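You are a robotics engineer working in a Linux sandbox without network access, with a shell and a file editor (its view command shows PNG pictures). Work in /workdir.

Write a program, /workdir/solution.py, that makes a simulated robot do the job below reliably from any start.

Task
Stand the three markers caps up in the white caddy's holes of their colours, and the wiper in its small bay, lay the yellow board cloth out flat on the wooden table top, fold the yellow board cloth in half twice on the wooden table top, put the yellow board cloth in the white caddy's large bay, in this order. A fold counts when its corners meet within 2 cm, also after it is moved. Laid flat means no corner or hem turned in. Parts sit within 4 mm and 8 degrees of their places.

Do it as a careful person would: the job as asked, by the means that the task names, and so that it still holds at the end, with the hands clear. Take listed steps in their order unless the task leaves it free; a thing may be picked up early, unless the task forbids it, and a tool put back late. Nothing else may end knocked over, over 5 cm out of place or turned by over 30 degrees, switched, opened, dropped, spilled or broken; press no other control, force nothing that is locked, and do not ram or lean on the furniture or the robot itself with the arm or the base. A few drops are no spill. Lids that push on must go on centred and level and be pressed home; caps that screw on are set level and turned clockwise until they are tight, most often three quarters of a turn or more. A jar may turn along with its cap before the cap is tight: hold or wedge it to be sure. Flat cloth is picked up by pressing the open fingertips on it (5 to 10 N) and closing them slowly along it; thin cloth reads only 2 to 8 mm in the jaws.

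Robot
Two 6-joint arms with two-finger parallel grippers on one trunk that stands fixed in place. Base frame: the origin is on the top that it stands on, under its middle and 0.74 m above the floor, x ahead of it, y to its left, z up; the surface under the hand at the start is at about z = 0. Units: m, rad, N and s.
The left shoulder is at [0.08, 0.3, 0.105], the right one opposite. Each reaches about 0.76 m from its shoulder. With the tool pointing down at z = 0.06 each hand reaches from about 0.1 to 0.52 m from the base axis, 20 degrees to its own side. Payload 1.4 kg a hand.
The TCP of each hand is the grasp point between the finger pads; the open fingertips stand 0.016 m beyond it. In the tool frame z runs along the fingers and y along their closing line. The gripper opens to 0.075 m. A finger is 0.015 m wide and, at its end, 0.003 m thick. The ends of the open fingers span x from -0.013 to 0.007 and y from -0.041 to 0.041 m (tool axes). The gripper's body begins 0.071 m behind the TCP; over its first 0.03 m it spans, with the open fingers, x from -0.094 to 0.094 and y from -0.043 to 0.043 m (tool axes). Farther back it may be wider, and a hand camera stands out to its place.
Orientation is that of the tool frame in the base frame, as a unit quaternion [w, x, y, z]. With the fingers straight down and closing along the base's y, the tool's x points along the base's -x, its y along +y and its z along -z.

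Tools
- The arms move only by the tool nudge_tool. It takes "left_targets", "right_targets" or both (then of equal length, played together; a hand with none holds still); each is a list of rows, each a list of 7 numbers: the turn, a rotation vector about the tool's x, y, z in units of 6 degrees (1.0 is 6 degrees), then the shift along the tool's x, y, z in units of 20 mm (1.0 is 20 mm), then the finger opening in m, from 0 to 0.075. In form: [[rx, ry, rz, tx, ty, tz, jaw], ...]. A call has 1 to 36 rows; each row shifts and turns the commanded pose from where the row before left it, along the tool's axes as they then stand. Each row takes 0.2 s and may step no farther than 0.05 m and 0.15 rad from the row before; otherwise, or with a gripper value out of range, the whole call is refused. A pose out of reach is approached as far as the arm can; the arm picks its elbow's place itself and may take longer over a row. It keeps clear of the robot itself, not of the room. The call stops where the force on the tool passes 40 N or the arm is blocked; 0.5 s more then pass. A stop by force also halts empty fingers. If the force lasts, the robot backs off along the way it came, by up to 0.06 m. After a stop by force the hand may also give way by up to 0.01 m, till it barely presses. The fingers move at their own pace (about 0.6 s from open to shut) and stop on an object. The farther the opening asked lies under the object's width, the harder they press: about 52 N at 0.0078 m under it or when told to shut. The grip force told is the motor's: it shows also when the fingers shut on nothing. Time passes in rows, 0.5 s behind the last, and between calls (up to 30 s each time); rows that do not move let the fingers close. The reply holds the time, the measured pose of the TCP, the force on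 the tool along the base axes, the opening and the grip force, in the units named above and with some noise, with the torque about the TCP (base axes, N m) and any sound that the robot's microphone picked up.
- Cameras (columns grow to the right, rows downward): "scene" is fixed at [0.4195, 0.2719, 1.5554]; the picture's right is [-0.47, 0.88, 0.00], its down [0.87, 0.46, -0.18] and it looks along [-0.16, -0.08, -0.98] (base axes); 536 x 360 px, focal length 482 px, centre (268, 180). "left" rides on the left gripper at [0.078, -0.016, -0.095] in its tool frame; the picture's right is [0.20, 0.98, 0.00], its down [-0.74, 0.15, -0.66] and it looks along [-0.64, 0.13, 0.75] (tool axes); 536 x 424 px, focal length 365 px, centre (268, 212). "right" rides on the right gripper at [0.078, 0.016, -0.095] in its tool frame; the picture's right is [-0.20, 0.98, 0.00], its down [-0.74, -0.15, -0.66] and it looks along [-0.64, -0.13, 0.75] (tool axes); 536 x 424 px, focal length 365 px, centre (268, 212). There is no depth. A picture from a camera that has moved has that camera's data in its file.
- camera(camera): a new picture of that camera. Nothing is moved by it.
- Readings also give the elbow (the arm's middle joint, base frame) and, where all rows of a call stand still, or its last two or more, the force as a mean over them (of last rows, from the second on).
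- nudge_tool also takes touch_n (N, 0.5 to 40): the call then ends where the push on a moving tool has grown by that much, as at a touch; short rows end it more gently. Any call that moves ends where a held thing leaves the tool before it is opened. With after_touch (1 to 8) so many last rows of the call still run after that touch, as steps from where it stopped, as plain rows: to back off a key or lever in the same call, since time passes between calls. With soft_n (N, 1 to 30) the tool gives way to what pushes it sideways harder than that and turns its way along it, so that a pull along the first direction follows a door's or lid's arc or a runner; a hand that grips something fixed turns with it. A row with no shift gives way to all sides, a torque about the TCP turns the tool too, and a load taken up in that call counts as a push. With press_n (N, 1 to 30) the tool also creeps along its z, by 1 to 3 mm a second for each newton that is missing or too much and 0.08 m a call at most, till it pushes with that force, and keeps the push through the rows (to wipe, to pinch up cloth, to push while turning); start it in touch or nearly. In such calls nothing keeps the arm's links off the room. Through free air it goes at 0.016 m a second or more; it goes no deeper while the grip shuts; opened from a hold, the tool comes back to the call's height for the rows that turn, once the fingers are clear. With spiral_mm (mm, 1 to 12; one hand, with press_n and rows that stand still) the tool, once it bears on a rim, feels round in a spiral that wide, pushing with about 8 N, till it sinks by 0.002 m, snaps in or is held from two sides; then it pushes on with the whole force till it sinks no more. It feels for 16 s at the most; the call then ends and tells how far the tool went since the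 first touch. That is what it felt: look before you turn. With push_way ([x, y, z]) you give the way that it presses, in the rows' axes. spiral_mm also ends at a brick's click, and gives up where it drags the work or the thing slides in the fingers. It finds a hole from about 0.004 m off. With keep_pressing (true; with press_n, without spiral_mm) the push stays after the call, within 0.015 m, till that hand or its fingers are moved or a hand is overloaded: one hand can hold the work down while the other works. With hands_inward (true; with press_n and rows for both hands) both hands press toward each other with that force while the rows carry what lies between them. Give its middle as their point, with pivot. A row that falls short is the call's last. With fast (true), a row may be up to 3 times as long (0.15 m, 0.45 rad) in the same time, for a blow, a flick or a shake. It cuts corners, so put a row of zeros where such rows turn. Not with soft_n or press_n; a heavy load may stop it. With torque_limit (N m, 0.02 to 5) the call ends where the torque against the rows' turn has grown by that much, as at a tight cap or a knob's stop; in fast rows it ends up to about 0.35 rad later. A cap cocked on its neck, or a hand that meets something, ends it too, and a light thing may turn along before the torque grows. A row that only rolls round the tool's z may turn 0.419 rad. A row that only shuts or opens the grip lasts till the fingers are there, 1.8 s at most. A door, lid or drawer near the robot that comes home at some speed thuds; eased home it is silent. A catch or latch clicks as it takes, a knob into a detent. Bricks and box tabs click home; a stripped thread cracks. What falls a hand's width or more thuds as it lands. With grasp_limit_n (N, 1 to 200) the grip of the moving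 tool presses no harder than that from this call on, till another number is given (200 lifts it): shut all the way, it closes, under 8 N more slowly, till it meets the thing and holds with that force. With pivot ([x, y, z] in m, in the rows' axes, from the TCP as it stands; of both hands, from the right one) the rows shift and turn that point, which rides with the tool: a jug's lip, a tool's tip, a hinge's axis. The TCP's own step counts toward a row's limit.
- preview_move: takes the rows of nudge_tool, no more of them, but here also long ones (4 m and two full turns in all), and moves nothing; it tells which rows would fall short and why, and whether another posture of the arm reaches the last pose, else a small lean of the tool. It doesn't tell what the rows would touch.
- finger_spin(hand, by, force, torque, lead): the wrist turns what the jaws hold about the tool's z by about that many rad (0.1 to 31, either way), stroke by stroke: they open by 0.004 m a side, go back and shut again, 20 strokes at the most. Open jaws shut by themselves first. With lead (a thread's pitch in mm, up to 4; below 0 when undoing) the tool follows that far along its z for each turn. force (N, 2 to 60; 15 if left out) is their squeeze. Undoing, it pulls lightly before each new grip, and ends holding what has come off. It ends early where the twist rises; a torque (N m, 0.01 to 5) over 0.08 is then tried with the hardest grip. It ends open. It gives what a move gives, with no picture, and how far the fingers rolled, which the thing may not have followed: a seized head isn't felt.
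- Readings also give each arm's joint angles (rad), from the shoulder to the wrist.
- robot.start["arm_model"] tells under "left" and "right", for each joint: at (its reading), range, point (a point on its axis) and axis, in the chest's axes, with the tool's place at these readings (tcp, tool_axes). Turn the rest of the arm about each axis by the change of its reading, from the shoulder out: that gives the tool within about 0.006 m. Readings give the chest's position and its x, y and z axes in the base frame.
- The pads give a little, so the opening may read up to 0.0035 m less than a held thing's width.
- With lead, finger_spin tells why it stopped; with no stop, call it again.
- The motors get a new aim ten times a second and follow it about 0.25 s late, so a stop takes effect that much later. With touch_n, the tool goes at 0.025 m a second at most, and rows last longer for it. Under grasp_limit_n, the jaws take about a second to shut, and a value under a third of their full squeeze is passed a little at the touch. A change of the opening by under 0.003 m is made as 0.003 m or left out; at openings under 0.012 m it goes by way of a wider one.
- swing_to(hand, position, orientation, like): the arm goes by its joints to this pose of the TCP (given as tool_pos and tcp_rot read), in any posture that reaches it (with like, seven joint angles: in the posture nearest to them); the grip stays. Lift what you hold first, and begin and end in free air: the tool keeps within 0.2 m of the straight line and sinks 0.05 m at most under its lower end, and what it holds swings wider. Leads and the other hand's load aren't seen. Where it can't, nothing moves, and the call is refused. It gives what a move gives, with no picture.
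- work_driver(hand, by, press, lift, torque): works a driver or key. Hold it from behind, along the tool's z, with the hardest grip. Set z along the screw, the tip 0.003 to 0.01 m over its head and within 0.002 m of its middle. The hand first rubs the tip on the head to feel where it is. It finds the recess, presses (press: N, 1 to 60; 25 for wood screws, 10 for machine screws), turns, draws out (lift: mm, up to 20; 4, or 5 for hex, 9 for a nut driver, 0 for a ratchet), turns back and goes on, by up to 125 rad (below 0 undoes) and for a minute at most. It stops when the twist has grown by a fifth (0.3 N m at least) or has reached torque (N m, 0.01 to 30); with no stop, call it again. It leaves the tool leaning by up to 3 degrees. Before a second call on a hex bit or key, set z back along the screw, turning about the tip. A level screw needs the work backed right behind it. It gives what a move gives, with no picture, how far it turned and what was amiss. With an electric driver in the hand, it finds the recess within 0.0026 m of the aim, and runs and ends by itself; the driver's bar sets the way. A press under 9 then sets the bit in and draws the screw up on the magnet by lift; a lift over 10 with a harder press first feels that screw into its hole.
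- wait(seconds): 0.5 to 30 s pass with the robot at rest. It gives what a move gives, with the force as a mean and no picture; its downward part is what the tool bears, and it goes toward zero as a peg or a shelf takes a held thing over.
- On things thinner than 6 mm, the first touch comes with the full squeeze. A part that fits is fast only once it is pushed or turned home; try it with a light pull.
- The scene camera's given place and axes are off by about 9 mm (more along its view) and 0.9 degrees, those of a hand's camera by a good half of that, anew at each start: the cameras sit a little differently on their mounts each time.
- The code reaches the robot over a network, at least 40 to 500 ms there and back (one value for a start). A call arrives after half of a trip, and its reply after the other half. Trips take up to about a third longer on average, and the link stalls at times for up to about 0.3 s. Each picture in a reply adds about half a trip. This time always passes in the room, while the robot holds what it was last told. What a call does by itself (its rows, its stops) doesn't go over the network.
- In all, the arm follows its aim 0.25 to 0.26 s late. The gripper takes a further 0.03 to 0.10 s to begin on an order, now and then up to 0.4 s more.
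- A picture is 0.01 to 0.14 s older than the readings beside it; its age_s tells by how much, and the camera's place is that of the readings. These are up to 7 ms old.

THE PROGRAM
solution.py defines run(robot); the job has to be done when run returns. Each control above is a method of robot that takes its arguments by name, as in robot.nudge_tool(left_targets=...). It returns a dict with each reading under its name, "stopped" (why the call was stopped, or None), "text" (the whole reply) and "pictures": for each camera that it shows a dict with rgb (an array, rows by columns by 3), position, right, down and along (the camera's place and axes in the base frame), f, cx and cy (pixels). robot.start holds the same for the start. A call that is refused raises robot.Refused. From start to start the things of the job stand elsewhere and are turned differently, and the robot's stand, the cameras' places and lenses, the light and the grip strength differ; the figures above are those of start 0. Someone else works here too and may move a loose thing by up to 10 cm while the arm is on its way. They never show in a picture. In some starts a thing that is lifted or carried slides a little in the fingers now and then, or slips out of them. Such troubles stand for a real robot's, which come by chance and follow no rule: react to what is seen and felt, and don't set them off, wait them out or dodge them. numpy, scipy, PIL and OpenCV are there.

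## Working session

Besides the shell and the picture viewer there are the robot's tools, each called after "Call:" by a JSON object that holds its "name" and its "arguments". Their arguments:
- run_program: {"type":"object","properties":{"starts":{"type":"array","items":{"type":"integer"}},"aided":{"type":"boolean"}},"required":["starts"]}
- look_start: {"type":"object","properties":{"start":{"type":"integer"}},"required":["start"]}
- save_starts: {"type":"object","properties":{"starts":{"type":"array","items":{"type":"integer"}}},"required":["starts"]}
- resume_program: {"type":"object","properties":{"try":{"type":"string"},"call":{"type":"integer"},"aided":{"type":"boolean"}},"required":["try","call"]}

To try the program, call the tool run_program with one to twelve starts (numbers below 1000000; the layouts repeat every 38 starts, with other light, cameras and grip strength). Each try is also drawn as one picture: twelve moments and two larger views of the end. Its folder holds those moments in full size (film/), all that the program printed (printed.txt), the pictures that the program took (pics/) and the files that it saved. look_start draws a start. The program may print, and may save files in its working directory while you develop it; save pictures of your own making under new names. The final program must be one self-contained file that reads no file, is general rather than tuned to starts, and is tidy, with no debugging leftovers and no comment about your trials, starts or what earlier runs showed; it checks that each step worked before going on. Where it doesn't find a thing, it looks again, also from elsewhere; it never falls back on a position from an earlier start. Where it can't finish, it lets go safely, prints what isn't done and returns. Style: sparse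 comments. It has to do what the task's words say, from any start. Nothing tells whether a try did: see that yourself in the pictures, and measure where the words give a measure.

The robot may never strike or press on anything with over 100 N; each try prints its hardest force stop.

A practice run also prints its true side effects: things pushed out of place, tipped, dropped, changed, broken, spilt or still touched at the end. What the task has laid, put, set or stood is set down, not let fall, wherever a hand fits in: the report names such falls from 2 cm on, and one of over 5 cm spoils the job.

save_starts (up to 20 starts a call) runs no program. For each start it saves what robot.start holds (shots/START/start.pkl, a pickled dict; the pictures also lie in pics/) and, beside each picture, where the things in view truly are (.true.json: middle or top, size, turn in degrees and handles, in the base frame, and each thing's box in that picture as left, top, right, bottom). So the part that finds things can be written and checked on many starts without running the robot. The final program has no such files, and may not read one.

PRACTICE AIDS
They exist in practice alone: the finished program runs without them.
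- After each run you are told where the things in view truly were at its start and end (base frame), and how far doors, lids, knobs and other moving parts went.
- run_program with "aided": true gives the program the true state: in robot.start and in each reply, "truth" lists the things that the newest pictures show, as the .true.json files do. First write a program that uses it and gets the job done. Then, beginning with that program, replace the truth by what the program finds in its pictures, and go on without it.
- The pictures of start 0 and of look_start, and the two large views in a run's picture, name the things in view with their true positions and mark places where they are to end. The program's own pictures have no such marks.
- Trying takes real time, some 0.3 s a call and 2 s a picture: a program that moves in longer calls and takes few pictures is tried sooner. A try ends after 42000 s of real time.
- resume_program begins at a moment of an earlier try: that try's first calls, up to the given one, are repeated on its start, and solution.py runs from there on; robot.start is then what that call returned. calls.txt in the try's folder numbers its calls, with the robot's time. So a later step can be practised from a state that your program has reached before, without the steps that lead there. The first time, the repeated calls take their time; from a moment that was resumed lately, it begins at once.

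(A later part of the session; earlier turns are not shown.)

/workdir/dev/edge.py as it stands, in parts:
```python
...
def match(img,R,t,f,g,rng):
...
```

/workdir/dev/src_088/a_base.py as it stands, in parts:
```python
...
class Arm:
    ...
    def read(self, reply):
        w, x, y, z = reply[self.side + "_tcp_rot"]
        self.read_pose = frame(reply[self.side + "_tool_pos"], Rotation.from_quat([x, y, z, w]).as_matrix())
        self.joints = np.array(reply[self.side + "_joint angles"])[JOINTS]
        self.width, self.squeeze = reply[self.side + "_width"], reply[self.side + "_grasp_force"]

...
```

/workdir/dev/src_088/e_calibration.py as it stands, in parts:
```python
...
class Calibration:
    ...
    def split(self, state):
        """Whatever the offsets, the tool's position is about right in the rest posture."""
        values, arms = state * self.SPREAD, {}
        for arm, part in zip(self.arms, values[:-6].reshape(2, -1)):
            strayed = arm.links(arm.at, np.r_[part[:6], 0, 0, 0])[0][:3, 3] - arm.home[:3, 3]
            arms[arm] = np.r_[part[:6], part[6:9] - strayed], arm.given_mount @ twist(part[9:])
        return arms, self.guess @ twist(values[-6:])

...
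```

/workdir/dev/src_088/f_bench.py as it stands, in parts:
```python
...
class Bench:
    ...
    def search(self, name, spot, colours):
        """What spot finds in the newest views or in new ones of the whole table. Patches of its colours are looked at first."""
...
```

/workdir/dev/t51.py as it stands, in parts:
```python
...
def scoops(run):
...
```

```bash
cd /workdir && for b in 061 062 075 080 084 087; do echo "== $b"; python3 dev/t96.py $b 2>/dev/null | python3 -c "
import sys,re
n=up=tuck=far=F=0
for l in sys.stdin:
    m=re.findall(r'(\w\w) bl *(-?\d+) z *(-?\d+) in *(-?\d+)',l)
    if len(m)!=2: continue
    n+=1; a,b=m; up+=int(a[2])>=18; tuck+=int(a[3])>20 and int(a[2])<8; far+=int(b[2])>=18 or int(b[1])>10; F+=' F ' in l
print(n,'near up',up,'near tucked',tuck,'far bad',far,'F',F)"; done; grep -n "HEM_INSET\|depth=" runs/075_start94/solution.py runs/080_start106/solution.py runs/062_start82/solution.py| cut -c1-220
```

```text
== 061
15 near up 4 near tucked 1 far bad 2 F 11
== 062
32 near up 6 near tucked 3 far bad 9 F 23
== 075
36 near up 5 near tucked 2 far bad 4 F 24
== 080
133 near up 67 near tucked 1 far bad 24 F 27
== 084
100 near up 27 near tucked 4 far bad 14 F 42
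== 087
99 near up 27 near tucked 9 far bad 22 F 40
runs/075_start94/solution.py:1483:    def __init__(self, point, inward, depth=0.021, gap=0.008, tilt=rad(2.8), yaw=None, lean=0.0):
runs/075_start94/solution.py:1769:HEM_INSET, HEM_LEAN = 0.045, rad(17)
runs/075_start94/solution.py:1773:def square_at(middle, depth=CLOTH_SIDE, width=CLOTH_SIDE):
runs/075_start94/solution.py:1848:        return {arm: Grasp(quad.on_side(side, sign * HEM_INSET), quad.inward[side], *how, yaw=bearing(sign * quad.along[side]), lean=HEM_LEAN)
runs/075_start94/solution.py:1859:            span = max(distance(tips_of(self.left), tips_of(self.right)), min(quad.lengths[side], CLOTH_SIDE) - 2 * HEM_INSET)
runs/075_start94/solution.py:1920:        for inset, approach in ((HEM_INSET, 0), (0.011, 1)):
runs/075_start94/solution.py:2209:        log('SCOOP', dict(kind=KIND[0], arm=a.side[0], n=COUNT['call'], depth=mm(g.jaw - g.gap), gap=mm(g.gap), tilt=round(float(np.degrees(g.tilt)), 1),
runs/080_start106/solution.py:1514:    def __init__(self, point, inward, depth=0.021, gap=0.008, tilt=rad(2.8), yaw=None, lean=0.0):
runs/080_start106/solution.py:1828:HEM_INSET, HEM_LEAN = 0.045, rad(17)
runs/080_start106/solution.py:1832:def square_at(middle, depth=CLOTH_SIDE, width=CLOTH_SIDE):
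runs/080_start106/solution.py:1922:        return {arm: Grasp(quad.on_side(side, sign * HEM_INSET), quad.inward[side], *how, yaw=bearing(sign * quad.along[side]), lean=HEM_LEAN)
runs/080_start106/solution.py:1934:            span = max(distance(tips_of(self.left), tips_of(self.right)), min(quad.lengths[side], CLOTH_SIDE) - 2 * HEM_INSET)
runs/080_start106/solution.py:1997:        for inset, approach in ((HEM_INSET, 0), (0.011, 1)):
runs/080_start106/solution.py:2288:        log('SCOOP', dict(kind=KIND[0], arm=a.side[0], n=COUNT['call'], depth=mm(g.jaw - g.gap), gap=mm(g.gap), tilt=round(float(np.degrees(g.tilt)), 1),
runs/062_start82/solution.py:1483:    def __init__(self, point, inward, depth=0.021, gap=0.008, tilt=rad(2.8), yaw=None, lean=0.0):
runs/062_start82/solution.py:1750:HEM_INSET, LAYING_INSET, HEM_LEAN = 0.045, 0.062, rad(17)
runs/062_start82/solution.py:1754:def square_at(middle, depth=CLOTH_SIDE, width=CLOTH_SIDE):
runs/062_start82/solution.py:1830:                for arm, sign, inset in ((self.left, 1 - side, left_inset), (self.right, side - 1, HEM_INSET))}
runs/062_start82/solution.py:1840:            span = max(distance(tips_of(self.left), tips_of(self.right)), min(quad.lengths[side], CLOTH_SIDE) - LAYING_INSET - HEM_INSET)
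runs/062_start82/solution.py:1841:            self.lay(span, [self.left, self.right], (HEM_INSET - LAYING_INSET) / 2)
runs/062_start82/solution.py:1855:        grasps, skew = self.hem_grasps(quad, 0, HEM_INSET), bearing(quad.inward[0] - quad.inward[2])
runs/062_start82/solution.py:1894:        self.stretch(*self.fold_over(quad, 0, self.hem_grasps(quad, 0, HEM_INSET, 0.016, 0.009), 0.002, 0.08, (0.015, 0)), 0.004)
runs/062_start82/solution.py:1901:        for inset, approach in ((HEM_INSET, 0), (0.011, 1)):
runs/062_start82/solution.py:2171:        log('SCOOP', dict(kind=KIND[0], arm=a.side[0], n=COUNT['call'], depth=mm(g.jaw - g.gap), gap=mm(g.gap), tilt=round(float(np.degrees(g.tilt)), 1), follow=follow,
```

```bash
cd /workdir && cat > dev/t97.py <<'E'
import re,sys,glob,numpy as np
from collections import Counter,defaultdict
def events(f):
    L=open(f).read().splitlines(); acts=[]; scoops=[]; C=None
    for i,l in enumerate(L):
        if l.startswith('=='): acts.append(l.split()[1])
        if l.startswith('SCOOP'): scoops.append(eval(l[6:]))
        m=re.search(r'TRUTH measured (\[.*)',l)
        if m:
            try: C=np.array(eval(m[1])[0],float)
            except Exception: C=None
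        m=re.match(r'  quad (\S+) (\[\[.*\]\]) (\[.*?\]) dents (\[.*?\]) blunts (\[.*?\]) (\[.*\])',l)
        if m and C is not None:
            q=np.array(eval(m[2])); pos=[int(np.argmin(np.linalg.norm(q-c[:2],axis=1))) for c in C]
            mid=(C[0,:2]+C[2,:2])/2; h=np.linalg.norm(C[0,:2]-C[2,:2])/2
            face=np.cross(C[1,:2]-C[0,:2],C[3,:2]-C[0,:2])>0
            yield dict(acts=acts,scoops=scoops,share=float(m[1]),pos=pos,z=C[:,2].astype(int),inn=[int(207-np.linalg.norm(c[:2]-mid)) for c in C],h=h,face='AB'[int(face)],bl=eval(m[5]),ok=len(set(pos))==4 and h>195)
            acts=[];scoops=[]; C=None
if __name__=='__main__':
  for f in sorted(sum((glob.glob(f'/workdir/runs/{b}/log.txt') for b in sys.argv[1:]),[])):
    print(f[14:26])
    for e in events(f):
        a=''.join({'unfurl':'U','lay':'L','smooth':'s','fold_once':'F','fold_again':'G','set_down':'!'}.get(x,'') for x in e['acts'])
        sc=' '.join('%s%s%.1f'%(s['arm'],'f' if s['io']<0 else 'n',s['w']) for s in e['scoops']) if a.startswith('L') else ''
        if a=='s': continue
        print('  %-4s %3d'%(a,e['share']*100),*([e['face']]+['%d:%s z%2d in%2d bl%2d|'%(k,('NL','NR','FR','FL')[e['pos'][k]],e['z'][k],e['inn'][k],e['bl'][e['pos'][k]]) for k in (1,3)] if e['ok'] else []),sc)
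E
python3 dev/t97.py 087_start13[2367] 087_start141 2>/dev/null
```

```text
087_start132
        28 
  UL    77 
  L!    98 B 1:FR z 1 in-2 bl 2| 3:NL z 9 in 4 bl 4| lf0.0 rf1.8 lf0.0 lf0.3
  F     49 
  G     26 
        26 
  UL    89 
  L     96 B 1:FL z 1 in-1 bl 5| 3:NR z20 in15 bl13| lf0.0 rf0.0 lf1.8 rf1.8
  L!    33 lf1.8 rf0.3
  UL    80 
  L     97 B 1:FR z 1 in-2 bl 2| 3:NL z22 in18 bl19| lf1.4 rf1.8
  L     94 A 1:NR z29 in30 bl15| 3:FL z 1 in 1 bl 8| lf1.8 rf1.8
  L!    19 lf0.3 rf1.4
  UL    46 
  UL    61 
  U!    31 
  UL    40 
  UL    82 B 1:FL z 1 in-13 bl 3| 3:NR z 2 in91 bl24| 
  L     97 A 1:NL z27 in26 bl 5| 3:FR z 1 in-1 bl 2| lf1.8 rf1.8
  L     94 B 1:FL z 1 in 0 bl 4| 3:NR z20 in31 bl 7| lf1.8 rf0.0 rf1.8
  L     96 A 1:NL z27 in37 bl 4| 3:FR z 1 in 5 bl13| lf1.4 rf0.0 rf1.8
  L     97 B 1:FL z 1 in 0 bl 2| 3:NR z20 in21 bl13| lf1.8 rf1.8
  L     95 A 1:NL z 4 in15 bl 2| 3:FR z 1 in 1 bl12| lf1.4 rf1.4
  L     96 B 1:FL z 1 in 1 bl 4| 3:NR z14 in13 bl 9| lf1.8 rf1.8
  UL    82 B 1:NL z 4 in-3 bl 2| 3:FR z 3 in75 bl 6| 
  L     91 B 1:NL z 1 in27 bl18| 3:FR z17 in 0 bl 8| ln2.1 rn2.4
  L!    72 lf1.8 rf0.3
  U!    27 
087_start133
        28 
  UL    75 
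  L!    98 B 1:FR z 1 in-2 bl 3| 3:NL z26 in24 bl 5| lf2.0 rf1.5
  L     99 A 1:NR z10 in 4 bl 6| 3:FL z-7 in 0 bl 4| lf0.8 rf1.8
  F!    99 A 1:NR z 8 in 5 bl 5| 3:FL z 1 in-1 bl 9| 
  !     56 
  UL!   24 
  UL    60 
  UL!   28 
  UL    90 
  L!    20 lf1.3 rf0.3
  UL    90 
  L     98 A 1:NR z20 in15 bl12| 3:FL z 0 in-1 bl 6| lf1.8 rf1.8
  L     98 A 1:NR z17 in16 bl17| 3:FL z-2 in 2 bl 8| ln0.0 rn1.5 ln1.5
  L!    24 lf0.3 rf1.5
  UL    71 
  L     92 B 1:FL z 1 in 4 bl10| 3:NR z 1 in125 bl 7| lf1.5 rf0.8
  U!    31 
  U!    28 
  U!    20 
  U!    23 
  U!    39 
  UL    73 
  UL    87 
  !     85 
  L     79 ln1.5 rn2.0
  UL    96 B 1:NL z 4 in 6 bl 8| 3:FR z 5 in 9 bl 5| 
  L!    21 lf1.5 rf0.3
  U!    25 
  UL    86 B 1:NR z23 in49 bl 9| 3:FL z 6 in 2 bl 2| 
  L     96 A 1:FR z-3 in-2 bl10| 3:NL z 3 in51 bl 5| lf0.5 rf1.5
  L     78 A 1:FR z 4 in54 bl 5| 3:NL z 2 in83 bl 7| ln1.5 rn1.8
  UL    83 
087_start136
        30 
  UL    68 
  L     76 ln1.8 rn1.9
  L     87 A 1:FR z 8 in43 bl 7| 3:NL z 3 in-7 bl 1| lf0.0 rf1.6 lf0.8
  L     96 A 1:FR z 8 in 0 bl 1| 3:NL z 3 in 3 bl 5| ln1.6 rn1.6
  F     49 
  G     28 
  UL    60 
  UL    86 
  L     98 A 1:FL z 1 in-1 bl 3| 3:NR z 5 in 6 bl 8| lf1.6 rf1.6
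  F     48 
  UL    82 A 1:NR z 3 in93 bl 2| 3:FL z 1 in-11 bl 7| 
  L     96 B 1:FR z 1 in-1 bl 3| 3:NL z11 in 5 bl 5| lf1.6 rf1.6
  F     48 
  G     25 
        25 
        27 
        27 
  UL    56 
  UL    76 
  L     95 B 1:FL z 4 in 4 bl 4| 3:NR z20 in18 bl20| lf1.6 rf1.6
  !     96 B 1:FL z 5 in 3 bl 5| 3:NR z20 in12 bl17| 
  L     96 A 1:NL z14 in10 bl 5| 3:FR z 1 in 4 bl15| lf1.6 rf0.0 rf1.6
  L     93 B 1:FL z 3 in-1 bl 5| 3:NR z21 in27 bl17| lf1.6 rf1.6
  L     97 A 1:NL z16 in11 bl 4| 3:FR z 1 in 2 bl15| lf1.8 rf0.0 rf0.0 rf0.0 rf0.8
  L     93 B 1:FL z 4 in-1 bl 2| 3:NR z20 in33 bl15| lf1.8 rf1.8
  L!   100 B 1:FL z 3 in 5 bl 4| 3:NR z20 in21 bl16| lf1.6 rf0.8
  L     96 A 1:NL z21 in13 bl 2| 3:FR z 1 in 7 bl12| lf1.6 rf1.6
  F     48 
  UL    84 
  L     95 A 1:FL z 9 in-1 bl 3| 3:NR z 1 in13 bl 8| lf1.8 rf0.0 rf1.9
  L     94 A 1:FL z10 in 2 bl 3| 3:NR z 1 in 9 bl 3| ln0.0 rn1.6 ln0.0 ln1.9
  F!    96 A 1:FL z10 in 0 bl 2| 3:NR z 1 in 8 bl 6| 
  L     95 B 1:NL z 1 in38 bl16| 3:FR z10 in 7 bl15| lf0.9 rf1.6
  L     95 B 1:NL z 1 in25 bl12| 3:FR z10 in 8 bl15| ln1.8 rn1.8
  L     96 A 1:FL z19 in13 bl 7| 3:NR z 2 in 7 bl 8| lf1.8 rf0.0 rf1.6
  F!    96 A 1:FL z19 in11 bl10| 3:NR z 1 in 8 bl 7| 
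087_start137
        30 
  UL    83 
  L     94 A 1:FR z 2 in-4 bl 0| 3:NL z 1 in48 bl 5| lf0.7 rf0.0 rf1.7
  !     94 A 1:FR z 1 in-2 bl 2| 3:NL z 1 in42 bl 2| 
  L     99 B 1:NR z 1 in 4 bl 5| 3:FL z12 in 0 bl 4| lf0.0 rf0.0 lf1.7 rf0.0 rf1.9
  F     50 
  G     25 
        25 
        26 
        26 
  U!    30 
  UL    78 
  L     97 A 1:NR z 7 in 5 bl 3| 3:FL z 1 in 2 bl17| lf0.0 rf1.7 lf0.0 lf1.5
  L     98 A 1:NR z 5 in 9 bl 9| 3:FL z 1 in 5 bl19| ln1.7 rn1.7
  L     97 B 1:FR z 1 in 3 bl12| 3:NL z21 in18 bl17| lf1.5 rf0.0 rf1.7
  L     97 A 1:NR z10 in20 bl 8| 3:FL z 1 in 0 bl10| lf0.0 rf1.5 lf0.0 lf0.0 lf1.9
  L     97 B 1:FR z 0 in 6 bl17| 3:NL z20 in29 bl16| lf1.5 rf0.0 rf1.5
  L     90 A 1:NR z 6 in98 bl11| 3:FL z 1 in 0 bl10| lf1.5 rf2.0
  UL    76 
  !     76 
  L     95 A 1:FR z 9 in 6 bl 4| 3:NL z 1 in 9 bl 8| lf0.0 rf1.9 lf0.9
  F     48 
  G     27 
  U!    26 
  UL    26 
  U!    17 
  UL    88 
  L     95 A 1:NR z22 in43 bl 3| 3:FL z11 in 7 bl 6| lf1.9 rf1.7
  L     95 B 1:FR z 1 in 3 bl 5| 3:NL z 1 in14 bl 1| lf0.3 rf0.0 rf1.5
  L     95 A 1:NR z22 in35 bl 7| 3:FL z-5 in 2 bl 6| lf1.5 rf1.9
  L     96 B 1:FR z 1 in 1 bl 4| 3:NL z18 in19 bl13| lf1.5 rf1.5
087_start141
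        30 
  UL    70 
  L!    31 lf0.3 rf0.0 rf0.0 rf1.5
  UL    86 
  L     98 B 1:NL z 1 in 2 bl 2| 3:FR z 1 in-2 bl 8| lf0.6 rf0.0 rf0.0 rf1.5
  F     47 
  UL    92 
  L     97 B 1:FL z 0 in-3 bl 1| 3:NR z22 in19 bl 9| lf1.5 rf1.9
  L     96 A 1:NL z 1 in 9 bl 4| 3:FR z 1 in 0 bl 1| lf0.0 rf0.0 lf1.5 rf0.0 rf0.0 rf1.9
  L     99 A 1:NL z 3 in 4 bl 5| 3:FR z 1 in 0 bl 4| ln1.5 rn1.5
  F     48 
  G     25 
        25 
  UL    84 
  L     96 A 1:NR z11 in 4 bl 5| 3:FL z-1 in 4 bl14| lf1.5 rf0.9
  F     48 
  G     25 
        26 
        27 
        27 
        27 
  UL    59 
  UL    63 
  UL    63 
  U!    31 
  UL    92 B 1:FR z 1 in 2 bl 0| 3:NL z26 in26 bl15| 
  !     94 B 1:FR z 1 in 8 bl 5| 3:NL z25 in19 bl17| 
  L     95 A 1:NR z22 in30 bl 6| 3:FL z 1 in 4 bl11| lf1.5 rf0.0 rf1.9
  L     97 B 1:FR z 1 in 0 bl 5| 3:NL z 7 in11 bl10| lf1.5 rf1.5
  L     97 A 1:NR z16 in 8 bl12| 3:FL z 0 in 2 bl 9| lf1.5 rf1.9
  !     95 A 1:NR z15 in 4 bl12| 3:FL z-1 in13 bl14| 
  F     49 
  G     25 
        25 
```

```bash
cd /workdir && cat > dev/t98.py <<'E'
import re,sys,glob,numpy as np
for f in sorted(sum((glob.glob(f'/workdir/runs/{b}_start*/log.txt') for b in sys.argv[1:]),[])):
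    L=open(f).read().splitlines()
    for i,l in enumerate(L):
        if not l.startswith('== fold_once'): continue
        k=next((k for k in range(i+1,len(L)) if L[k].startswith('==')),len(L)); B=L[i:k]
        tr=lambda tag:[np.array(eval(x.split(tag)[1])[0],float) for x in B if 'TRUTH '+tag in x and '[[' in x]
        F,S,R=tr('FLAT'),tr('sight'),tr('RESULT fold_once')
        if not(F and len(S)==4 and R): continue
        c=F[0]-F[0].mean(0); o=[int(np.argmax(c[:,0]*x+c[:,1]*y)) for x,y in ((-1,1),(-1,-1),(1,-1),(1,1))]
        tips=[np.array(eval(re.search(r'tips (\[.*?\])',x)[1])) for x in B if 'SIGHT' in x]; n=[int(x.split()[2]) for x in B if 'SIGHT' in x]
        w=0 if o[0]%2 else 1; s=np.array([1,1-2*w,1]); d=lambda v:str((v*s).astype(int).tolist()).ljust(16)
        print(f[14:26],'LR'[w],'z0 %2d'%F[0][o[w],2],'air',d(S[w][o[w]]-tips[w]),'down',d(S[2+w][o[w]]-tips[2+w]),'end',d(R[0][o[w]]-R[0][o[3-w]]),'| strong air',d((S[1-w][o[1-w]]-tips[1-w])*[1,-1,1]),'down',d((S[3-w][o[1-w]]-tips[3-w])*[1,-1,1]),n[2+w])
E
python3 dev/t98.py 084 087
```

```text
(no output)
```

```bash
cd /workdir && awk '/^== fold_once/{c++} c==1' runs/087_start130/log.txt | head -60 | cut -c1-230
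```

```text
== fold_once call 414 03:16:27
415 t651.7 l12 [177.6 206.9  48.9] w25.2 g0 f2 roll2.4   
416 t654.5 r11 [203.3  -2.5  49.5] w25.2 g0 f1 roll-2.9   
417 camera left
  sight [179, 195, 0] [2, 0, 0]
418 camera right
  sight [199, 6, 0] [-5, -1, 0]
  TRUTH hover [[[199, -40, 1], [174, 243, 6], [467, 275, 4], [494, -13, 1]], 0.99, 0.012]
419 t656.2 l4 [183.  197.1  19.3] w25.2 g0 f14 roll2.9 r4 [197.8   3.   19.4] w25.2 g1 f8 roll-2.7   
420 t657.2 l2 [183.  196.8  19.6] w25.2 g0 f10 roll2.9 r2 [197.6   3.   19.5] w25.2 g1 f7 roll-2.7 {'press_n': 6, 'push_way': [0.2923717047225904, 0.0, 0.9563047559625567]}  
421 t659.2 l1 [186.7 192.4  19.9] w1.5 g52 f9 roll3.6 r1 [201.2  12.1  20. ] w1.7 g52 f8 roll-3.7 {'press_n': 6, 'push_way': [0.2923717047225904, 0.0, 0.9563047559625567]}  
422 t660.4 l3 [190.8 193.5  46.8] w1.5 g51 f-2 roll3.0 r3 [203.4   8.4  37.8] w1.7 g53 f-1 roll-2.4   
SCOOP {'kind': 'fold_once', 'arm': 'l', 'n': 422, 'depth': 16, 'gap': 9, 'tilt': 2.8, 'io': 0.68, 'lean': 17, 'true_tilt': 2.9, 'true_gap': 9.8, 'z': 3.5, 'w': 1.5, 'held': True}
SCOOP {'kind': 'fold_once', 'arm': 'r', 'n': 422, 'depth': 16, 'gap': 9, 'tilt': 2.8, 'io': 0.5, 'lean': 16, 'true_tilt': 2.7, 'true_gap': 8.7, 'z': 3.3, 'w': 1.7, 'held': True}
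423 t662.8 l9 [378.2 217.   93. ] w1.5 g52 f-2 roll-0.1 r9 [390.6  25.3  98. ] w1.7 g52 f0 roll-1.2   
424 camera left
  sight [468, 249, 0] [-4, 0, 0]
  SIGHT l 424 tips [378, 215, 77] corner [461, 272, 0] moved [-5, 0, 0]
  TRUTH sight [[[386, -14, 84], [399, 228, 63], [462, 275, 4], [482, -18, 1]], 0.54, 0.088]
425 camera right
  sight [484, 11, 0] [-9, -1, 0]
  SIGHT r 425 tips [391, 27, 82] corner [477, -14, 0] moved [-8, -1, 0]
  TRUTH sight [[[389, -14, 84], [399, 228, 63], [462, 275, 4], [482, -18, 1]], 0.54, 0.088]
426 t664.7 l5 [447.7 224.5  29.5] w1.5 g52 f2 roll-0.5 r5 [458.7  29.4  27.8] w1.7 g52 f-1 roll-1.0   
427 camera left
  sight [463, 248, 0] [6, 1, 0]
  SIGHT l 427 tips [448, 223, 13] corner [467, 273, 0] moved [6, 1, 0]
  TRUTH sight [[[471, -4, 22], [446, 227, 3], [467, 275, 4], [482, -18, 1]], 0.51, 0.022]
428 camera right
  sight [475, 10, 0] [-1, 0, 0]
  SIGHT r 428 tips [459, 31, 12] corner [476, -14, 0] moved [-1, 0, 0]
  TRUTH sight [[[471, -4, 22], [446, 227, 3], [467, 275, 4], [482, -18, 1]], 0.51, 0.022]
429 t665.8 l1 [454.7 224.7  27.7] w1.5 g52 f1 roll-0.5 r1 [459.9  28.5  27.5] w1.7 g52 f1 roll-1.1   
430 t666.8 l1 [455.8 232.1  26.2] w12.6 g0 f0 roll-0.3 r1 [460.2  22.9  26.4] w12.6 g0 f1 roll-0.8   
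431 t668.1 l1 [466.9 234.1  24.1] w39.7 g0 f-0 roll-0.4 r1 [471.1  19.3  25. ] w39.7 g0 f-0 roll-0.5   
432 t669.3 l3 [479.  234.4  74.3] w39.7 g0 f-1 roll-0.5 r3 [480.2  18.8  70.6] w39.7 g0 f2 roll-6.3   
433 t670.7 l4 [438.5 241.3  54.7] w3.2 g0 f0 roll-1.1 r4 [442.3  10.7  55.9] w3.2 g0 f1 roll-6.3   
434 t672.1 l4 [454.8 260.   19.6] w3.2 g0 f0 roll-0.6 r4 [462.4  -4.3  20.2] w3.2 g0 f0 roll-7.0   
435 t673.5 l3 [455.2 261.3  47.7] w3.2 g0 f-1 roll-1.4 r3 [462.6  -5.7  47.1] w3.2 g0 f-2 roll-6.2   
436 t675.1 l5 [428.8 214.1  63. ] w3.2 g0 f-0 roll-1.0 r5 [426.8  38.6  61.2] w3.2 g0 f-0 roll-6.4   
437 t676.5 l4 [454.8 209.8  21.3] w3.2 g0 f-0 roll-0.9 r4 [455.6  43.7  24.9] w3.2 g0 f-2 roll-6.7   
438 t679.1 l10 [458.7 248.6  19.8] w3.2 g0 f3 roll0.2 r10 [466.2   4.1  15.2] w3.2 g0 f1 roll-8.7 {'press_n': 2, 'push_way': [0.29708676144240037, 0.06573141254639678, 0.9525853439872565]}  
439 t680.3 l3 [454.8 261.3  59.6] w3.2 g0 f-2 roll-0.9 r3 [462.5  -9.6  50.7] w3.2 g0 f-2 roll-6.0   
440 t684.0 r15 [ 258.8 -280.   143.3] w3.2 g0 f2 roll-0.1   
441 t686.4 l9 [371.7  20.1 126.5] w74.5 g0 f-3 roll0.4   
442 camera left
443 t688.7 l8 [353.1 271.5 125.5] w74.5 g0 f1 roll0.6   
444 camera left
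445 t690.5 l5 [362.2 127.6 125.7] w74.5 g0 f1 roll-0.2   
446 camera left
447 t692.1 l4 [304.3 198.4 124.6] w74.5 g0 f1 roll-0.0   
448 camera left
  TRUTH measured [[[478, 6, 15], [450, 256, 2], [474, 296, 3], [485, 1, 1]], 0.51, 0.016]
  share 0.50
  TRUTH RESULT fold_once [[[478, 6, 15], [450, 256, 2], [474, 296, 3], [485, 1, 1]], 0.51, 0.016]
  quad 0.50 [[327, 292], [336, -9], [481, -1], [471, 295]] [301, 145, 297, 144] dents [3, 2, 4, 2] blunts [2, 3, 4, 4] [0 1 1 0]
449 t696.3 l15 [474.8 318.7  64.7] w74.5 g0 f2 roll0.4   
450 camera left
  CLOSEUP fold_once l 450 79 57 [471, 295, 6]
  TRUTH closeup [[[478, 6, 15], [450, 256, 2], [474, 296, 3], [485, 1, 1]], 0.51, 0.016]
```

```bash
cd /workdir && sed -i "s/tr('FLAT')/tr('hover')/" dev/t98.py && python3 dev/t98.py 084 087 | cut -c1-175
```

```text
084_start118 L z0 11 air [0, 33, 4]       down [-1, 32, 12]     end [-8, -10, 1]     | strong air [16, 33, 5]      down [12, 28, 11]     1086
084_start118 R z0  1 air [-24, 18, -14]   down [-12, 22, 22]    end [-6, 11, 8]      | strong air [-11, 23, 4]     down [-9, 21, 9]      1328
084_start119 L z0 12 air [16, 33, 3]      down [7, 14, -11]     end [-14, -6, 1]     | strong air [-10, 37, 14]    down [8, 27, 22]      378
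084_start119 R z0 13 air [10, -3, -10]    down [7, -2, -7]      end [-21, -58, -2]   | strong air [-4, 46, -4]     down [8, 42, -3]      551
084_start119 L z0  4 air [14, -1, -13]    down [4, 1, -7]       end [-22, -49, 2]    | strong air [13, 36, -2]     down [11, 29, 5]      718
084_start119 L z0  1 air [-19, 31, 15]    down [0, 36, 21]      end [-12, 4, 9]      | strong air [2, 46, 14]      down [13, 42, 15]     890
084_start120 L z0  1 air [8, 36, 11]      down [17, 20, -5]     end [-3, -17, 4]     | strong air [-15, 38, 18]    down [4, 39, 21]      536
084_start120 R z0  4 air [7, 42, 13]      down [4, 42, 14]      end [-3, -3, 2]      | strong air [-27, 14, 16]    down [-2, 29, 29]     657
084_start120 L z0  1 air [13, 30, -8]     down [9, 31, -4]      end [-19, 4, 15]     | strong air [5, 42, -4]      down [6, 39, -9]      1134
084_start120 R z0  1 air [-18, 35, 3]     down [-13, 36, 15]    end [-4, -10, 17]    | strong air [16, 32, 2]      down [2, 26, 22]      1258
084_start121 R z0  1 air [-13, 36, 16]    down [-5, 36, 22]     end [-21, -50, 4]    | strong air [-4, 37, -4]     down [-2, 35, 2]      461
084_start121 L z0  8 air [14, 3, -17]     down [-2, -2, -10]    end [-40, -42, -2]   | strong air [-10, 27, 13]    down [-2, 29, 17]     732
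084_start121 R z0 10 air [9, 8, 10]       down [11, 10, 8]      end [-1, -33, -4]    | strong air [18, 40, -16]    down [9, 41, -5]      854
084_start121 R z0  4 air [-23, 35, 19]    down [-27, 10, 12]    end [1, -6, 11]      | strong air [4, 45, 14]      down [14, 43, 13]     991
084_start122 L z0  2 air [-13, 39, 15]    down [3, 41, 17]      end [-2, -3, 2]      | strong air [11, 36, 8]      down [13, 38, 7]      413
084_start122 R z0  1 air [19, 22, -4]     down [15, 22, -3]     end [-1, -18, 2]     | strong air [2, 50, 10]      down [5, 48, 11]      708
084_start122 L z0  1 air [-16, 38, 13]    down [2, 41, 18]      end [-12, 7, 0]      | strong air [9, 15, 19]      down [14, 8, 18]      866
084_start122 L z0  1 air [-8, 33, 20]     down [-1, 34, 22]     end [1, -4, 4]       | strong air [6, 35, 10]      down [-1, 25, 27]     1534
084_start123 R z0 17 air [-8, 27, 35]     down [-5, 28, 37]     end [-9, 3, 2]       | strong air [16, 37, -23]    down [-1, 34, 8]      404
084_start123 L z0  1 air [-19, 35, 12]    down [2, 41, 18]      end [-5, -2, 8]      | strong air [3, 39, 6]       down [10, 38, 6]      624
084_start123 R z0  1 air [-8, 34, 19]     down [7, 30, 24]      end [15, -2, 6]      | strong air [-5, 39, -6]     down [20, 18, 9]      838
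084_start123 L z0  2 air [-11, 39, 19]    down [8, 41, 20]      end [-5, 4, 5]       | strong air [1, 38, -10]     down [-10, 31, 7]     1279
084_start123 L z0  3 air [4, 41, 14]      down [9, 40, 13]      end [-9, 0, 2]       | strong air [-9, 36, 7]      down [6, 36, 11]      1539
084_start124 L z0  1 air [-28, 20, 10]    down [-9, 30, 24]     end [-1, -2, 5]      | strong air [15, 32, 6]      down [13, 34, 7]      230
084_start124 R z0  2 air [-15, 19, 4]     down [-13, 18, 8]     end [0, -6, 14]      | strong air [-2, 34, 13]     down [14, 32, 0]      626
084_start124 R z0  6 air [-4, 36, 21]     down [-3, 35, 24]     end [7, -34, 30]     | strong air [-12, 35, 21]    down [-3, 36, 25]     969
084_start125 L z0  1 air [-29, 16, -8]    down [-18, 18, 21]    end [0, -1, 5]       | strong air [4, 38, -1]      down [6, 26, 22]      252
084_start125 R z0  1 air [-11, 30, 19]    down [2, 31, 25]      end [10, -17, 9]     | strong air [11, 44, -6]     down [9, 45, -5]      659
084_start125 L z0 11 air [-28, 14, -4]    down [-21, 16, 17]    end [-11, 4, 8]      | strong air [1, 36, 1]       down [6, 32, -7]      898
084_start125 R z0 10 air [5, 38, 10]      down [13, 38, 3]      end [-11, 3, 0]      | strong air [9, 29, 23]      down [9, 16, 10]      1070
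084_start125 L z0  1 air [-22, 36, -8]    down [-15, 34, 15]    end [-5, -5, 18]     | strong air [3, 44, 13]      down [12, 42, 13]     1409
084_start126 L z0 10 air [10, 46, 12]     down [12, 30, -8]     end [-6, 3, 1]       | strong air [10, 41, -6]     down [19, 25, -8]     375
084_start127 R z0  5 air [-4, 28, 25]     down [3, 29, 25]      end [-5, 16, 0]      | strong air [-11, 22, 17]    down [-2, 24, 22]     286
084_start127 R z0  4 air [17, 33, 10]     down [13, 35, 1]      end [-6, 2, 1]       | strong air [-24, 29, 7]     down [-6, 29, 26]     538
084_start127 R z0  1 air [-1, 32, 19]     down [2, 32, 20]      end [0, -4, 15]      | strong air [-12, 48, 13]    down [5, 49, 13]      1148
084_start128 R z0  1 air [-27, 12, -9]    down [-24, 15, 14]    end [-2, -2, 11]     | strong air [22, 32, -6]     down [7, 43, 14]      867
084_start128 R z0  1 air [-15, 34, 15]    down [6, 36, 19]      end [1, -11, 11]     | strong air [12, 34, 9]      down [12, 37, 14]     1104
084_start128 L z0  1 air [21, 34, 4]      down [19, 27, -5]     end [-2, -12, 5]     | strong air [14, 37, 4]      down [5, 37, 12]      1334
084_start129 L z0  1 air [-32, 13, -13]   down [-32, 20, -11]   end [-53, -3, 4]     | strong air [-1, 42, -1]     down [10, 31, 21]     242
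084_start129 R z0  1 air [-19, 29, 13]    down [-3, 35, 20]     end [-1, 0, 10]      | strong air [9, 30, 20]      down [12, 26, 23]     638
084_start129 L z0  1 air [18, 36, -2]     down [14, 34, 7]      end [-8, -9, 17]     | strong air [2, 40, 8]       down [9, 41, 7]       839
084_start129 R z0  5 air [-13, 39, 16]    down [13, 40, 15]     end [8, -7, 1]       | strong air [3, 44, 16]      down [7, 43, 17]      958
087_start130 L z0  6 air [21, 13, -14]    down [-2, 4, -10]     end [-24, -40, -1]   | strong air [-2, 41, 2]      down [12, 35, 10]     427
087_start130 R z0  1 air [-29, 26, 7]     down [-25, 6, 8]      end [-12, -12, 20]   | strong air [7, 42, 1]       down [-1, 42, 6]      565
087_start130 R z0 12 air [-21, 24, 12]    down [4, 31, 21]      end [2, -9, 3]       | strong air [-2, 32, 16]     down [-2, 32, 18]     1266
087_start131 L z0 18 air [4, 4, -21]      down [-5, 3, -7]      end [-28, -37, -4]   | strong air [6, 44, -1]      down [14, 42, -2]     268
087_start131 R z0  1 air [23, 19, -1]     down [18, 23, 0]      end [-6, -7, 2]      | strong air [9, 41, -1]      down [8, 42, 1]       436
087_start131 R z0  2 air [-9, 29, 22]     down [-2, 31, 24]     end [3, -4, 4]       | strong air [-3, 35, 10]     down [10, 34, 8]      691
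087_start131 L z0  1 air [-30, 14, -8]    down [-21, 15, 20]    end [-8, 2, 7]       | strong air [10, 43, 14]     down [15, 42, 13]     1136
087_start132 L z0  3 air [1, 38, 17]      down [14, 31, -1]     end [-9, 7, 2]       | strong air [10, 36, 0]      down [13, 38, -5]     271
087_start135 R z0 11 air [-4, 45, -10]    down [9, 39, -13]     end [-2, -1, 1]      | strong air [-14, 39, 13]    down [-2, 37, 24]     625
087_start135 R z0  1 air [-29, 22, -5]    down [14, 37, -6]     end [8, -10, 6]      | strong air [-20, 34, 14]    down [-7, 32, 30]     905
087_start135 L z0 16 air [7, 41, 16]      down [25, 30, 13]     end [24, -1, 0]      | strong air [11, 36, 5]      down [9, 27, 23]      1141
087_start135 R z0 12 air [15, 8, -19]     down [-9, 2, -14]     end [-33, -37, 2]    | strong air [-11, 44, 12]    down [-2, 46, 17]     1317
087_start136 L z0  2 air [19, 30, 9]      down [18, 20, -5]     end [-5, 0, 9]       | strong air [17, 33, 1]      down [17, 32, 5]      258
087_start136 R z0  2 air [-5, 31, 23]     down [2, 30, 25]      end [19, -17, 2]     | strong air [-22, 28, 19]    down [1, 36, 25]      468
087_start136 L z0  9 air [14, 0, -20]     down [-5, 0, -11]     end [-32, -38, 1]    | strong air [3, 41, 2]       down [5, 42, 7]       631
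087_start136 L z0 13 air [13, -1, -11]    down [7, 1, -5]       end [-29, -44, -1]   | strong air [6, 45, 15]      down [20, 38, 12]     1182
087_start137 R z0  1 air [-8, 26, 23]     down [-4, 28, 25]     end [4, -1, 5]       | strong air [-6, 42, 11]     down [7, 41, 17]      431
087_start137 L z0  5 air [22, 29, 7]      down [18, 18, -3]     end [-9, -13, 2]     | strong air [-1, 33, 8]      down [11, 32, 8]      985
087_start138 R z0  9 air [-1, 14, 28]     down [0, 14, 30]      end [3, -6, 1]       | strong air [9, 45, 6]       down [8, 46, 9]       441
087_start138 L z0 16 air [-10, 45, 17]    down [3, 45, 21]      end [0, 4, 7]        | strong air [15, 19, 12]     down [7, 24, 21]      745
087_start138 R z0  1 air [5, 34, 14]      down [-6, 31, 25]     end [-5, 4, 8]       | strong air [26, 32, 2]      down [20, 34, -6]     997
087_start138 L z0 17 air [5, 45, 9]       down [15, 38, 3]      end [-5, 0, 2]       | strong air [0, 34, 9]       down [6, 20, 23]      1295
087_start139 R z0  7 air [-19, 30, 11]    down [-15, 31, 20]    end [-5, -2, 13]     | strong air [18, 37, -2]     down [-2, 23, 27]     661
087_start139 R z0 11 air [21, 11, -1]     down [14, 15, -8]     end [-19, -32, -1]   | strong air [-1, 41, -8]     down [7, 35, -8]      1010
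087_start139 R z0  3 air [-28, 14, -1]    down [-13, 22, 26]    end [-3, -4, 10]     | strong air [-18, 30, 3]     down [-14, 28, 4]     1236
087_start139 R z0  1 air [-30, 13, 1]     down [-19, 16, 22]    end [1, 2, 2]        | strong air [-5, 36, 16]     down [7, 35, 19]      1547
087_start140 L z0  1 air [-14, 39, 17]    down [7, 42, 17]      end [0, -1, 6]       | strong air [5, 31, -4]      down [13, 27, -6]     265
087_start140 R z0  1 air [-9, 38, 16]     down [4, 38, 19]      end [-6, 0, 6]       | strong air [-16, 27, 22]    down [3, 30, 28]      497
087_start140 L z0  3 air [-5, 42, 11]     down [-2, 43, 17]     end [-9, 3, 7]       | strong air [-12, 40, 13]    down [-3, 41, 16]     691
087_start140 R z0  3 air [11, 37, 16]     down [15, 26, -8]     end [-6, -1, 0]      | strong air [14, 43, 8]      down [8, 46, 11]      1006
087_start140 R z0  5 air [21, 29, -8]     down [11, 38, -8]     end [-2, -2, 1]      | strong air [11, 35, 16]     down [12, 33, 19]     1293
087_start141 L z0  1 air [18, 2, -15]     down [4, 1, -6]       end [-21, -35, 3]    | strong air [-13, 32, 4]     down [13, 17, 41]     590
087_start141 L z0  7 air [-15, 29, 15]    down [-16, 25, 17]    end [3, -5, 1]       | strong air [-10, 32, 2]     down [3, 24, 11]      812
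087_start141 R z0 10 air [-16, 28, 16]    down [5, 36, 12]      end [-4, 0, 1]       | strong air [4, 39, 7]       down [12, 31, 11]     987
087_start141 R z0 15 air [3, 33, 19]      down [-4, 31, 24]     end [-4, 2, 2]       | strong air [6, 38, 8]       down [8, 34, 9]       1641
```

```bash
cd /workdir && for b in 058 060 061 062 075 080; do echo $b $(cat runs/${b}_start*/log.txt | grep -c "TRUTH high") $(cat runs/${b}_start*/log.txt | grep -c "TRUTH closed") $(cat runs/${b}_start*/log.txt | grep -c "== lay"); done; awk '/^== spread/{c++} c==3' runs/087_start132/log.txt | head -42 | cut -c1-200; cat dev/mock.py
```

```text
058 80 135 39
060 139 162 83
061 114 117 48
062 261 285 116
075 252 275 115
080 0 0 258
== spread call 338 03:15:36
== unfurl call 338 03:15:36
339 t695.8 r22 [ 263.6 -283.1  143.3] w74.5 g0 f1 roll-0.8   
  PLUCK [366, 12, 8]
340 t700.1 l16 [367.7   9.5  59.4] w36.0 g0 f0 roll0.1   
341 t702.0 l4 [369.4   9.7  22.9] w36.0 g0 f2 roll0.1   
342 t703.4 l2 [369.2   9.5  22.3] w36.0 g0 f6 roll0.0 {'press_n': 6, 'push_way': [0.0, 0.0, 0.9999999999989999]}  
343 t705.5 l1 [369.    9.   21.3] w2.1 g48 f6 roll-0.4 {'press_n': 6, 'push_way': [0.0, 0.0, 0.9999999999989999]}  
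344 t707.1 l3 [372.9  13.6  39.2] w2.1 g47 f0 roll-0.4   
SCOOP {'kind': 'unfurl', 'arm': 'l', 'n': 344, 'depth': 18, 'gap': 18, 'tilt': 0.0, 'io': 0.0, 'lean': 0, 'true_tilt': 0.0, 'true_gap': 17.6, 'z': 6.3, 'w': 2.1, 'held': True}
  PLUCKED w2.1
345 t711.4 l16 [344.8 128.3 597. ] w1.8 g48 f-5 roll0.3   
346 t714.9 r12 [255.   53.9 268.8] w74.5 g0 f-3 roll-0.1   
347 camera right
  hanging [359, 120, 246] ([357, 123, 295], 41)
348 t718.0 r6 [300.8  13.5 321.7] w74.5 g0 f3 roll0.3   
349 camera right
  hanging [357, 123, 295] ([357, 123, 295], 41)
350 t721.2 r7 [372.9  -2.1 324.3] w74.5 g0 f-2 roll-0.1   
351 camera right
  hanging [357, 123, 295] ([354, 123, 297], 22)
  TRUTH hang [[[351, 121, 296], [407, 66, 355], [285, 127, 573], [372, 93, 471]], 0.12, 0.645]
  close_on [355, 121, 295] 125
352 t724.8 r9 [334.2  23.9 282. ] w74.5 g0 f-0 roll-0.1   
353 t727.4 r8 [352.5 120.1 298.3] w74.5 g0 f-0 roll0.1   
354 t734.7 r4 [352.8 120.9 298.2] w1.8 g20 f0 roll0.1   
  closed_on 74 lean 116 2
355 camera right
  TRUTH caught [[[350, 125, 298], [399, 65, 354], [286, 128, 573], [370, 93, 470]], 0.11, 0.645]
356 t739.9 l16 [579.  317.4 335.5] w1.8 g47 f-3 roll1.2 r16 [530.9  41.5 332.6] w1.8 g20 f0 roll-30.5   
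357 t744.0 l15 [253.  333.5  44.5] w1.8 g47 f-0 roll0.1 r15 [204.2  67.   33.9] w1.8 g20 f-2 roll-4.9   
358 t745.4 l1 [252.7 333.7  44.5] w39.9 g0 f-0 roll0.1   
359 t747.0 l3 [251.5 333.2  91.2] w39.9 g0 f-2 roll0.0   
360 t749.5 l7 [392.5 168.  129. ] w74.9 g0 f-2 roll0.2   
361 camera left
  TRUTH tip [[[204, 63, 26], [455, 190, 1], [340, 297, 2], [285, 253, 1]], 0.6, 0.048]
  tip (array([449, 189]), 'in', 163, np.True_)
362 t753.4 l10 [414.8 175.6  49.1] w25.2 g0 f-0 roll2.8   
363 camera left
  sight [414, 171, 0] [0, 0, 0]
  TRUTH hover [[[204, 64, 26], [455, 190, 1], [340, 297, 2], [285, 253, 1]], 0.6, 0.048]
364 t756.1 l4 [416.4 174.3  16.9] w25.2 g0 f2 roll2.7   
# mock robot: kinematics + a drawn yellow polygon; smoke-tests solution.py (debug build). usage: python3 dev/mock.py
import sys,pickle,os,numpy as np; os.makedirs('/tmp/mock',exist_ok=True); os.chdir('/tmp/mock'); sys.path.insert(0,'/workdir')
import solution as M; from solution import *
START=pickle.load(open('/workdir/runs/058_start47/start.pkl','rb'))
class Robot:
    class Refused(Exception): pass
    def __init__(s):
        s.start=START; s.arms={n:Arm(n,START) for n in ('left','right')}; s.clock=1.; s.poly=np.array(square_at(np.array([.335,.11,0]))); s.corners=s.poly.copy(); s.hang=None
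    def reply(s):
        r=dict(clock=s.clock,stopped=None,text='',truth=[dict(name='cloth',own_corners=s.corners.tolist(),lies_open=1,top_z=0)])
        for n,a in s.arms.items():
            q=Rotation.from_matrix(a.read_pose[:3,:3]).as_quat(); r.update({n+'_tool_pos':a.read_pose[:3,3].tolist(),n+'_tcp_rot':[q[3],*q[:3]],n+'_joint angles':np.insert(a.joints,2,0).tolist(),n+'_width':max(a.jaw,.003),n+'_grasp_force':30*(a.jaw==0),n+'_wrist_force':[0,0,0]})
        return r
    def preview_move(s,**k): return dict(text='ok')
    def wait(s,**k): return s.reply()
    def nudge_tool(s,**k):
        for n,a in s.arms.items():
            P=a.read_pose
            for row in k.get(n+'_targets',[]):
                row=np.array(row); assert np.linalg.norm(row[3:6])*.02<=.0501 and np.linalg.norm(row[:3])*rad(6)<=.1501 and 0<=row[6]<=.075,row
                P=P@twist(np.r_[row[:3]*rad(6),row[3:6]*.02]); q=a.solve(P,a.joints,margin=-.05)
                if q is None: print('no IK',n,P[:3,3])
                else: a.joints=q
                a.jaw=row[6]; s.clock+=.2/len([x for x in k if 'targets' in x])
            a.read_pose=a.forward(a.joints)
        s.clock+=.7; return s.reply()
    def camera(s,camera):
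        p=dict(START['pictures'][camera]); P=given_pose(p) if camera=='scene' else s.arms[camera].read_pose@s.arms[camera].given_mount
        p.update(position=P[:3,3],right=P[:3,0],down=P[:3,1],along=P[:3,2]); cam=Camera(P,p)
        pts=cam.on_plane(np.dstack(np.indices(p['rgb'].shape[:2])[::-1]),0.002); img=np.zeros(p['rgb'].shape,np.uint8); img[:]=(178,150,109)
        img[pts[...,0]>.5]=(90,90,95); inside=np.ones(img.shape[:2],bool)
        for a,b in zip(s.poly,np.roll(s.poly,-1,0)): inside&=(pts-a)@np.cross(UP,b-a)>0
        img[inside]=(226,200,85); p['rgb']=img; s.clock+=.3
        return dict(s.reply(),pictures={camera:p})
robot=Robot(); bench=Bench(robot); bench.casts={n:np.zeros(3) for n in ('left','right','scene')}; bench.caddy=flat_frame(.303,.665,0); bench.hole_colours=COLOURS
Bench.caddy_in=lambda s,v:None
def then(name,poly,corners):
    f=getattr(Cloth,name)
    def g(s,*a):
        r=f(s,*a); robot.poly=np.array(poly); robot.corners=np.array(corners,float); print(name,'done at',int(robot.clock)); return r
    setattr(Cloth,name,g)
c=np.array([.335,.11,0]); A=square_at(c)
then('fold_once',square_at(c+AHEAD*.074,.148),[A[3]+[.012,.004,.002],A[2]+[-.01,0,.002],A[2],A[3]])
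then('fold_again',square_at(c+AHEAD*.074-LEFT*.074,.148,.148),[A[2]]*4)
then('stow',square_at(np.array([.36,.665,0]),.148,.148),[[.43,.6,0]]*4)
if hasattr(Outline,'cover'): Outline.cover=(lambda f: lambda s,*a: f(s,*a)*0)(Outline.cover)
M.PASSES=7; M.CAP=1400; M._corner_spread=(lambda f: lambda *a: (print("spread %.1f"%(f(*a)*1000)),0.005)[1])(M._corner_spread)
cloth=Cloth(bench); cloth.put_away(); print('ok',robot.clock)
```

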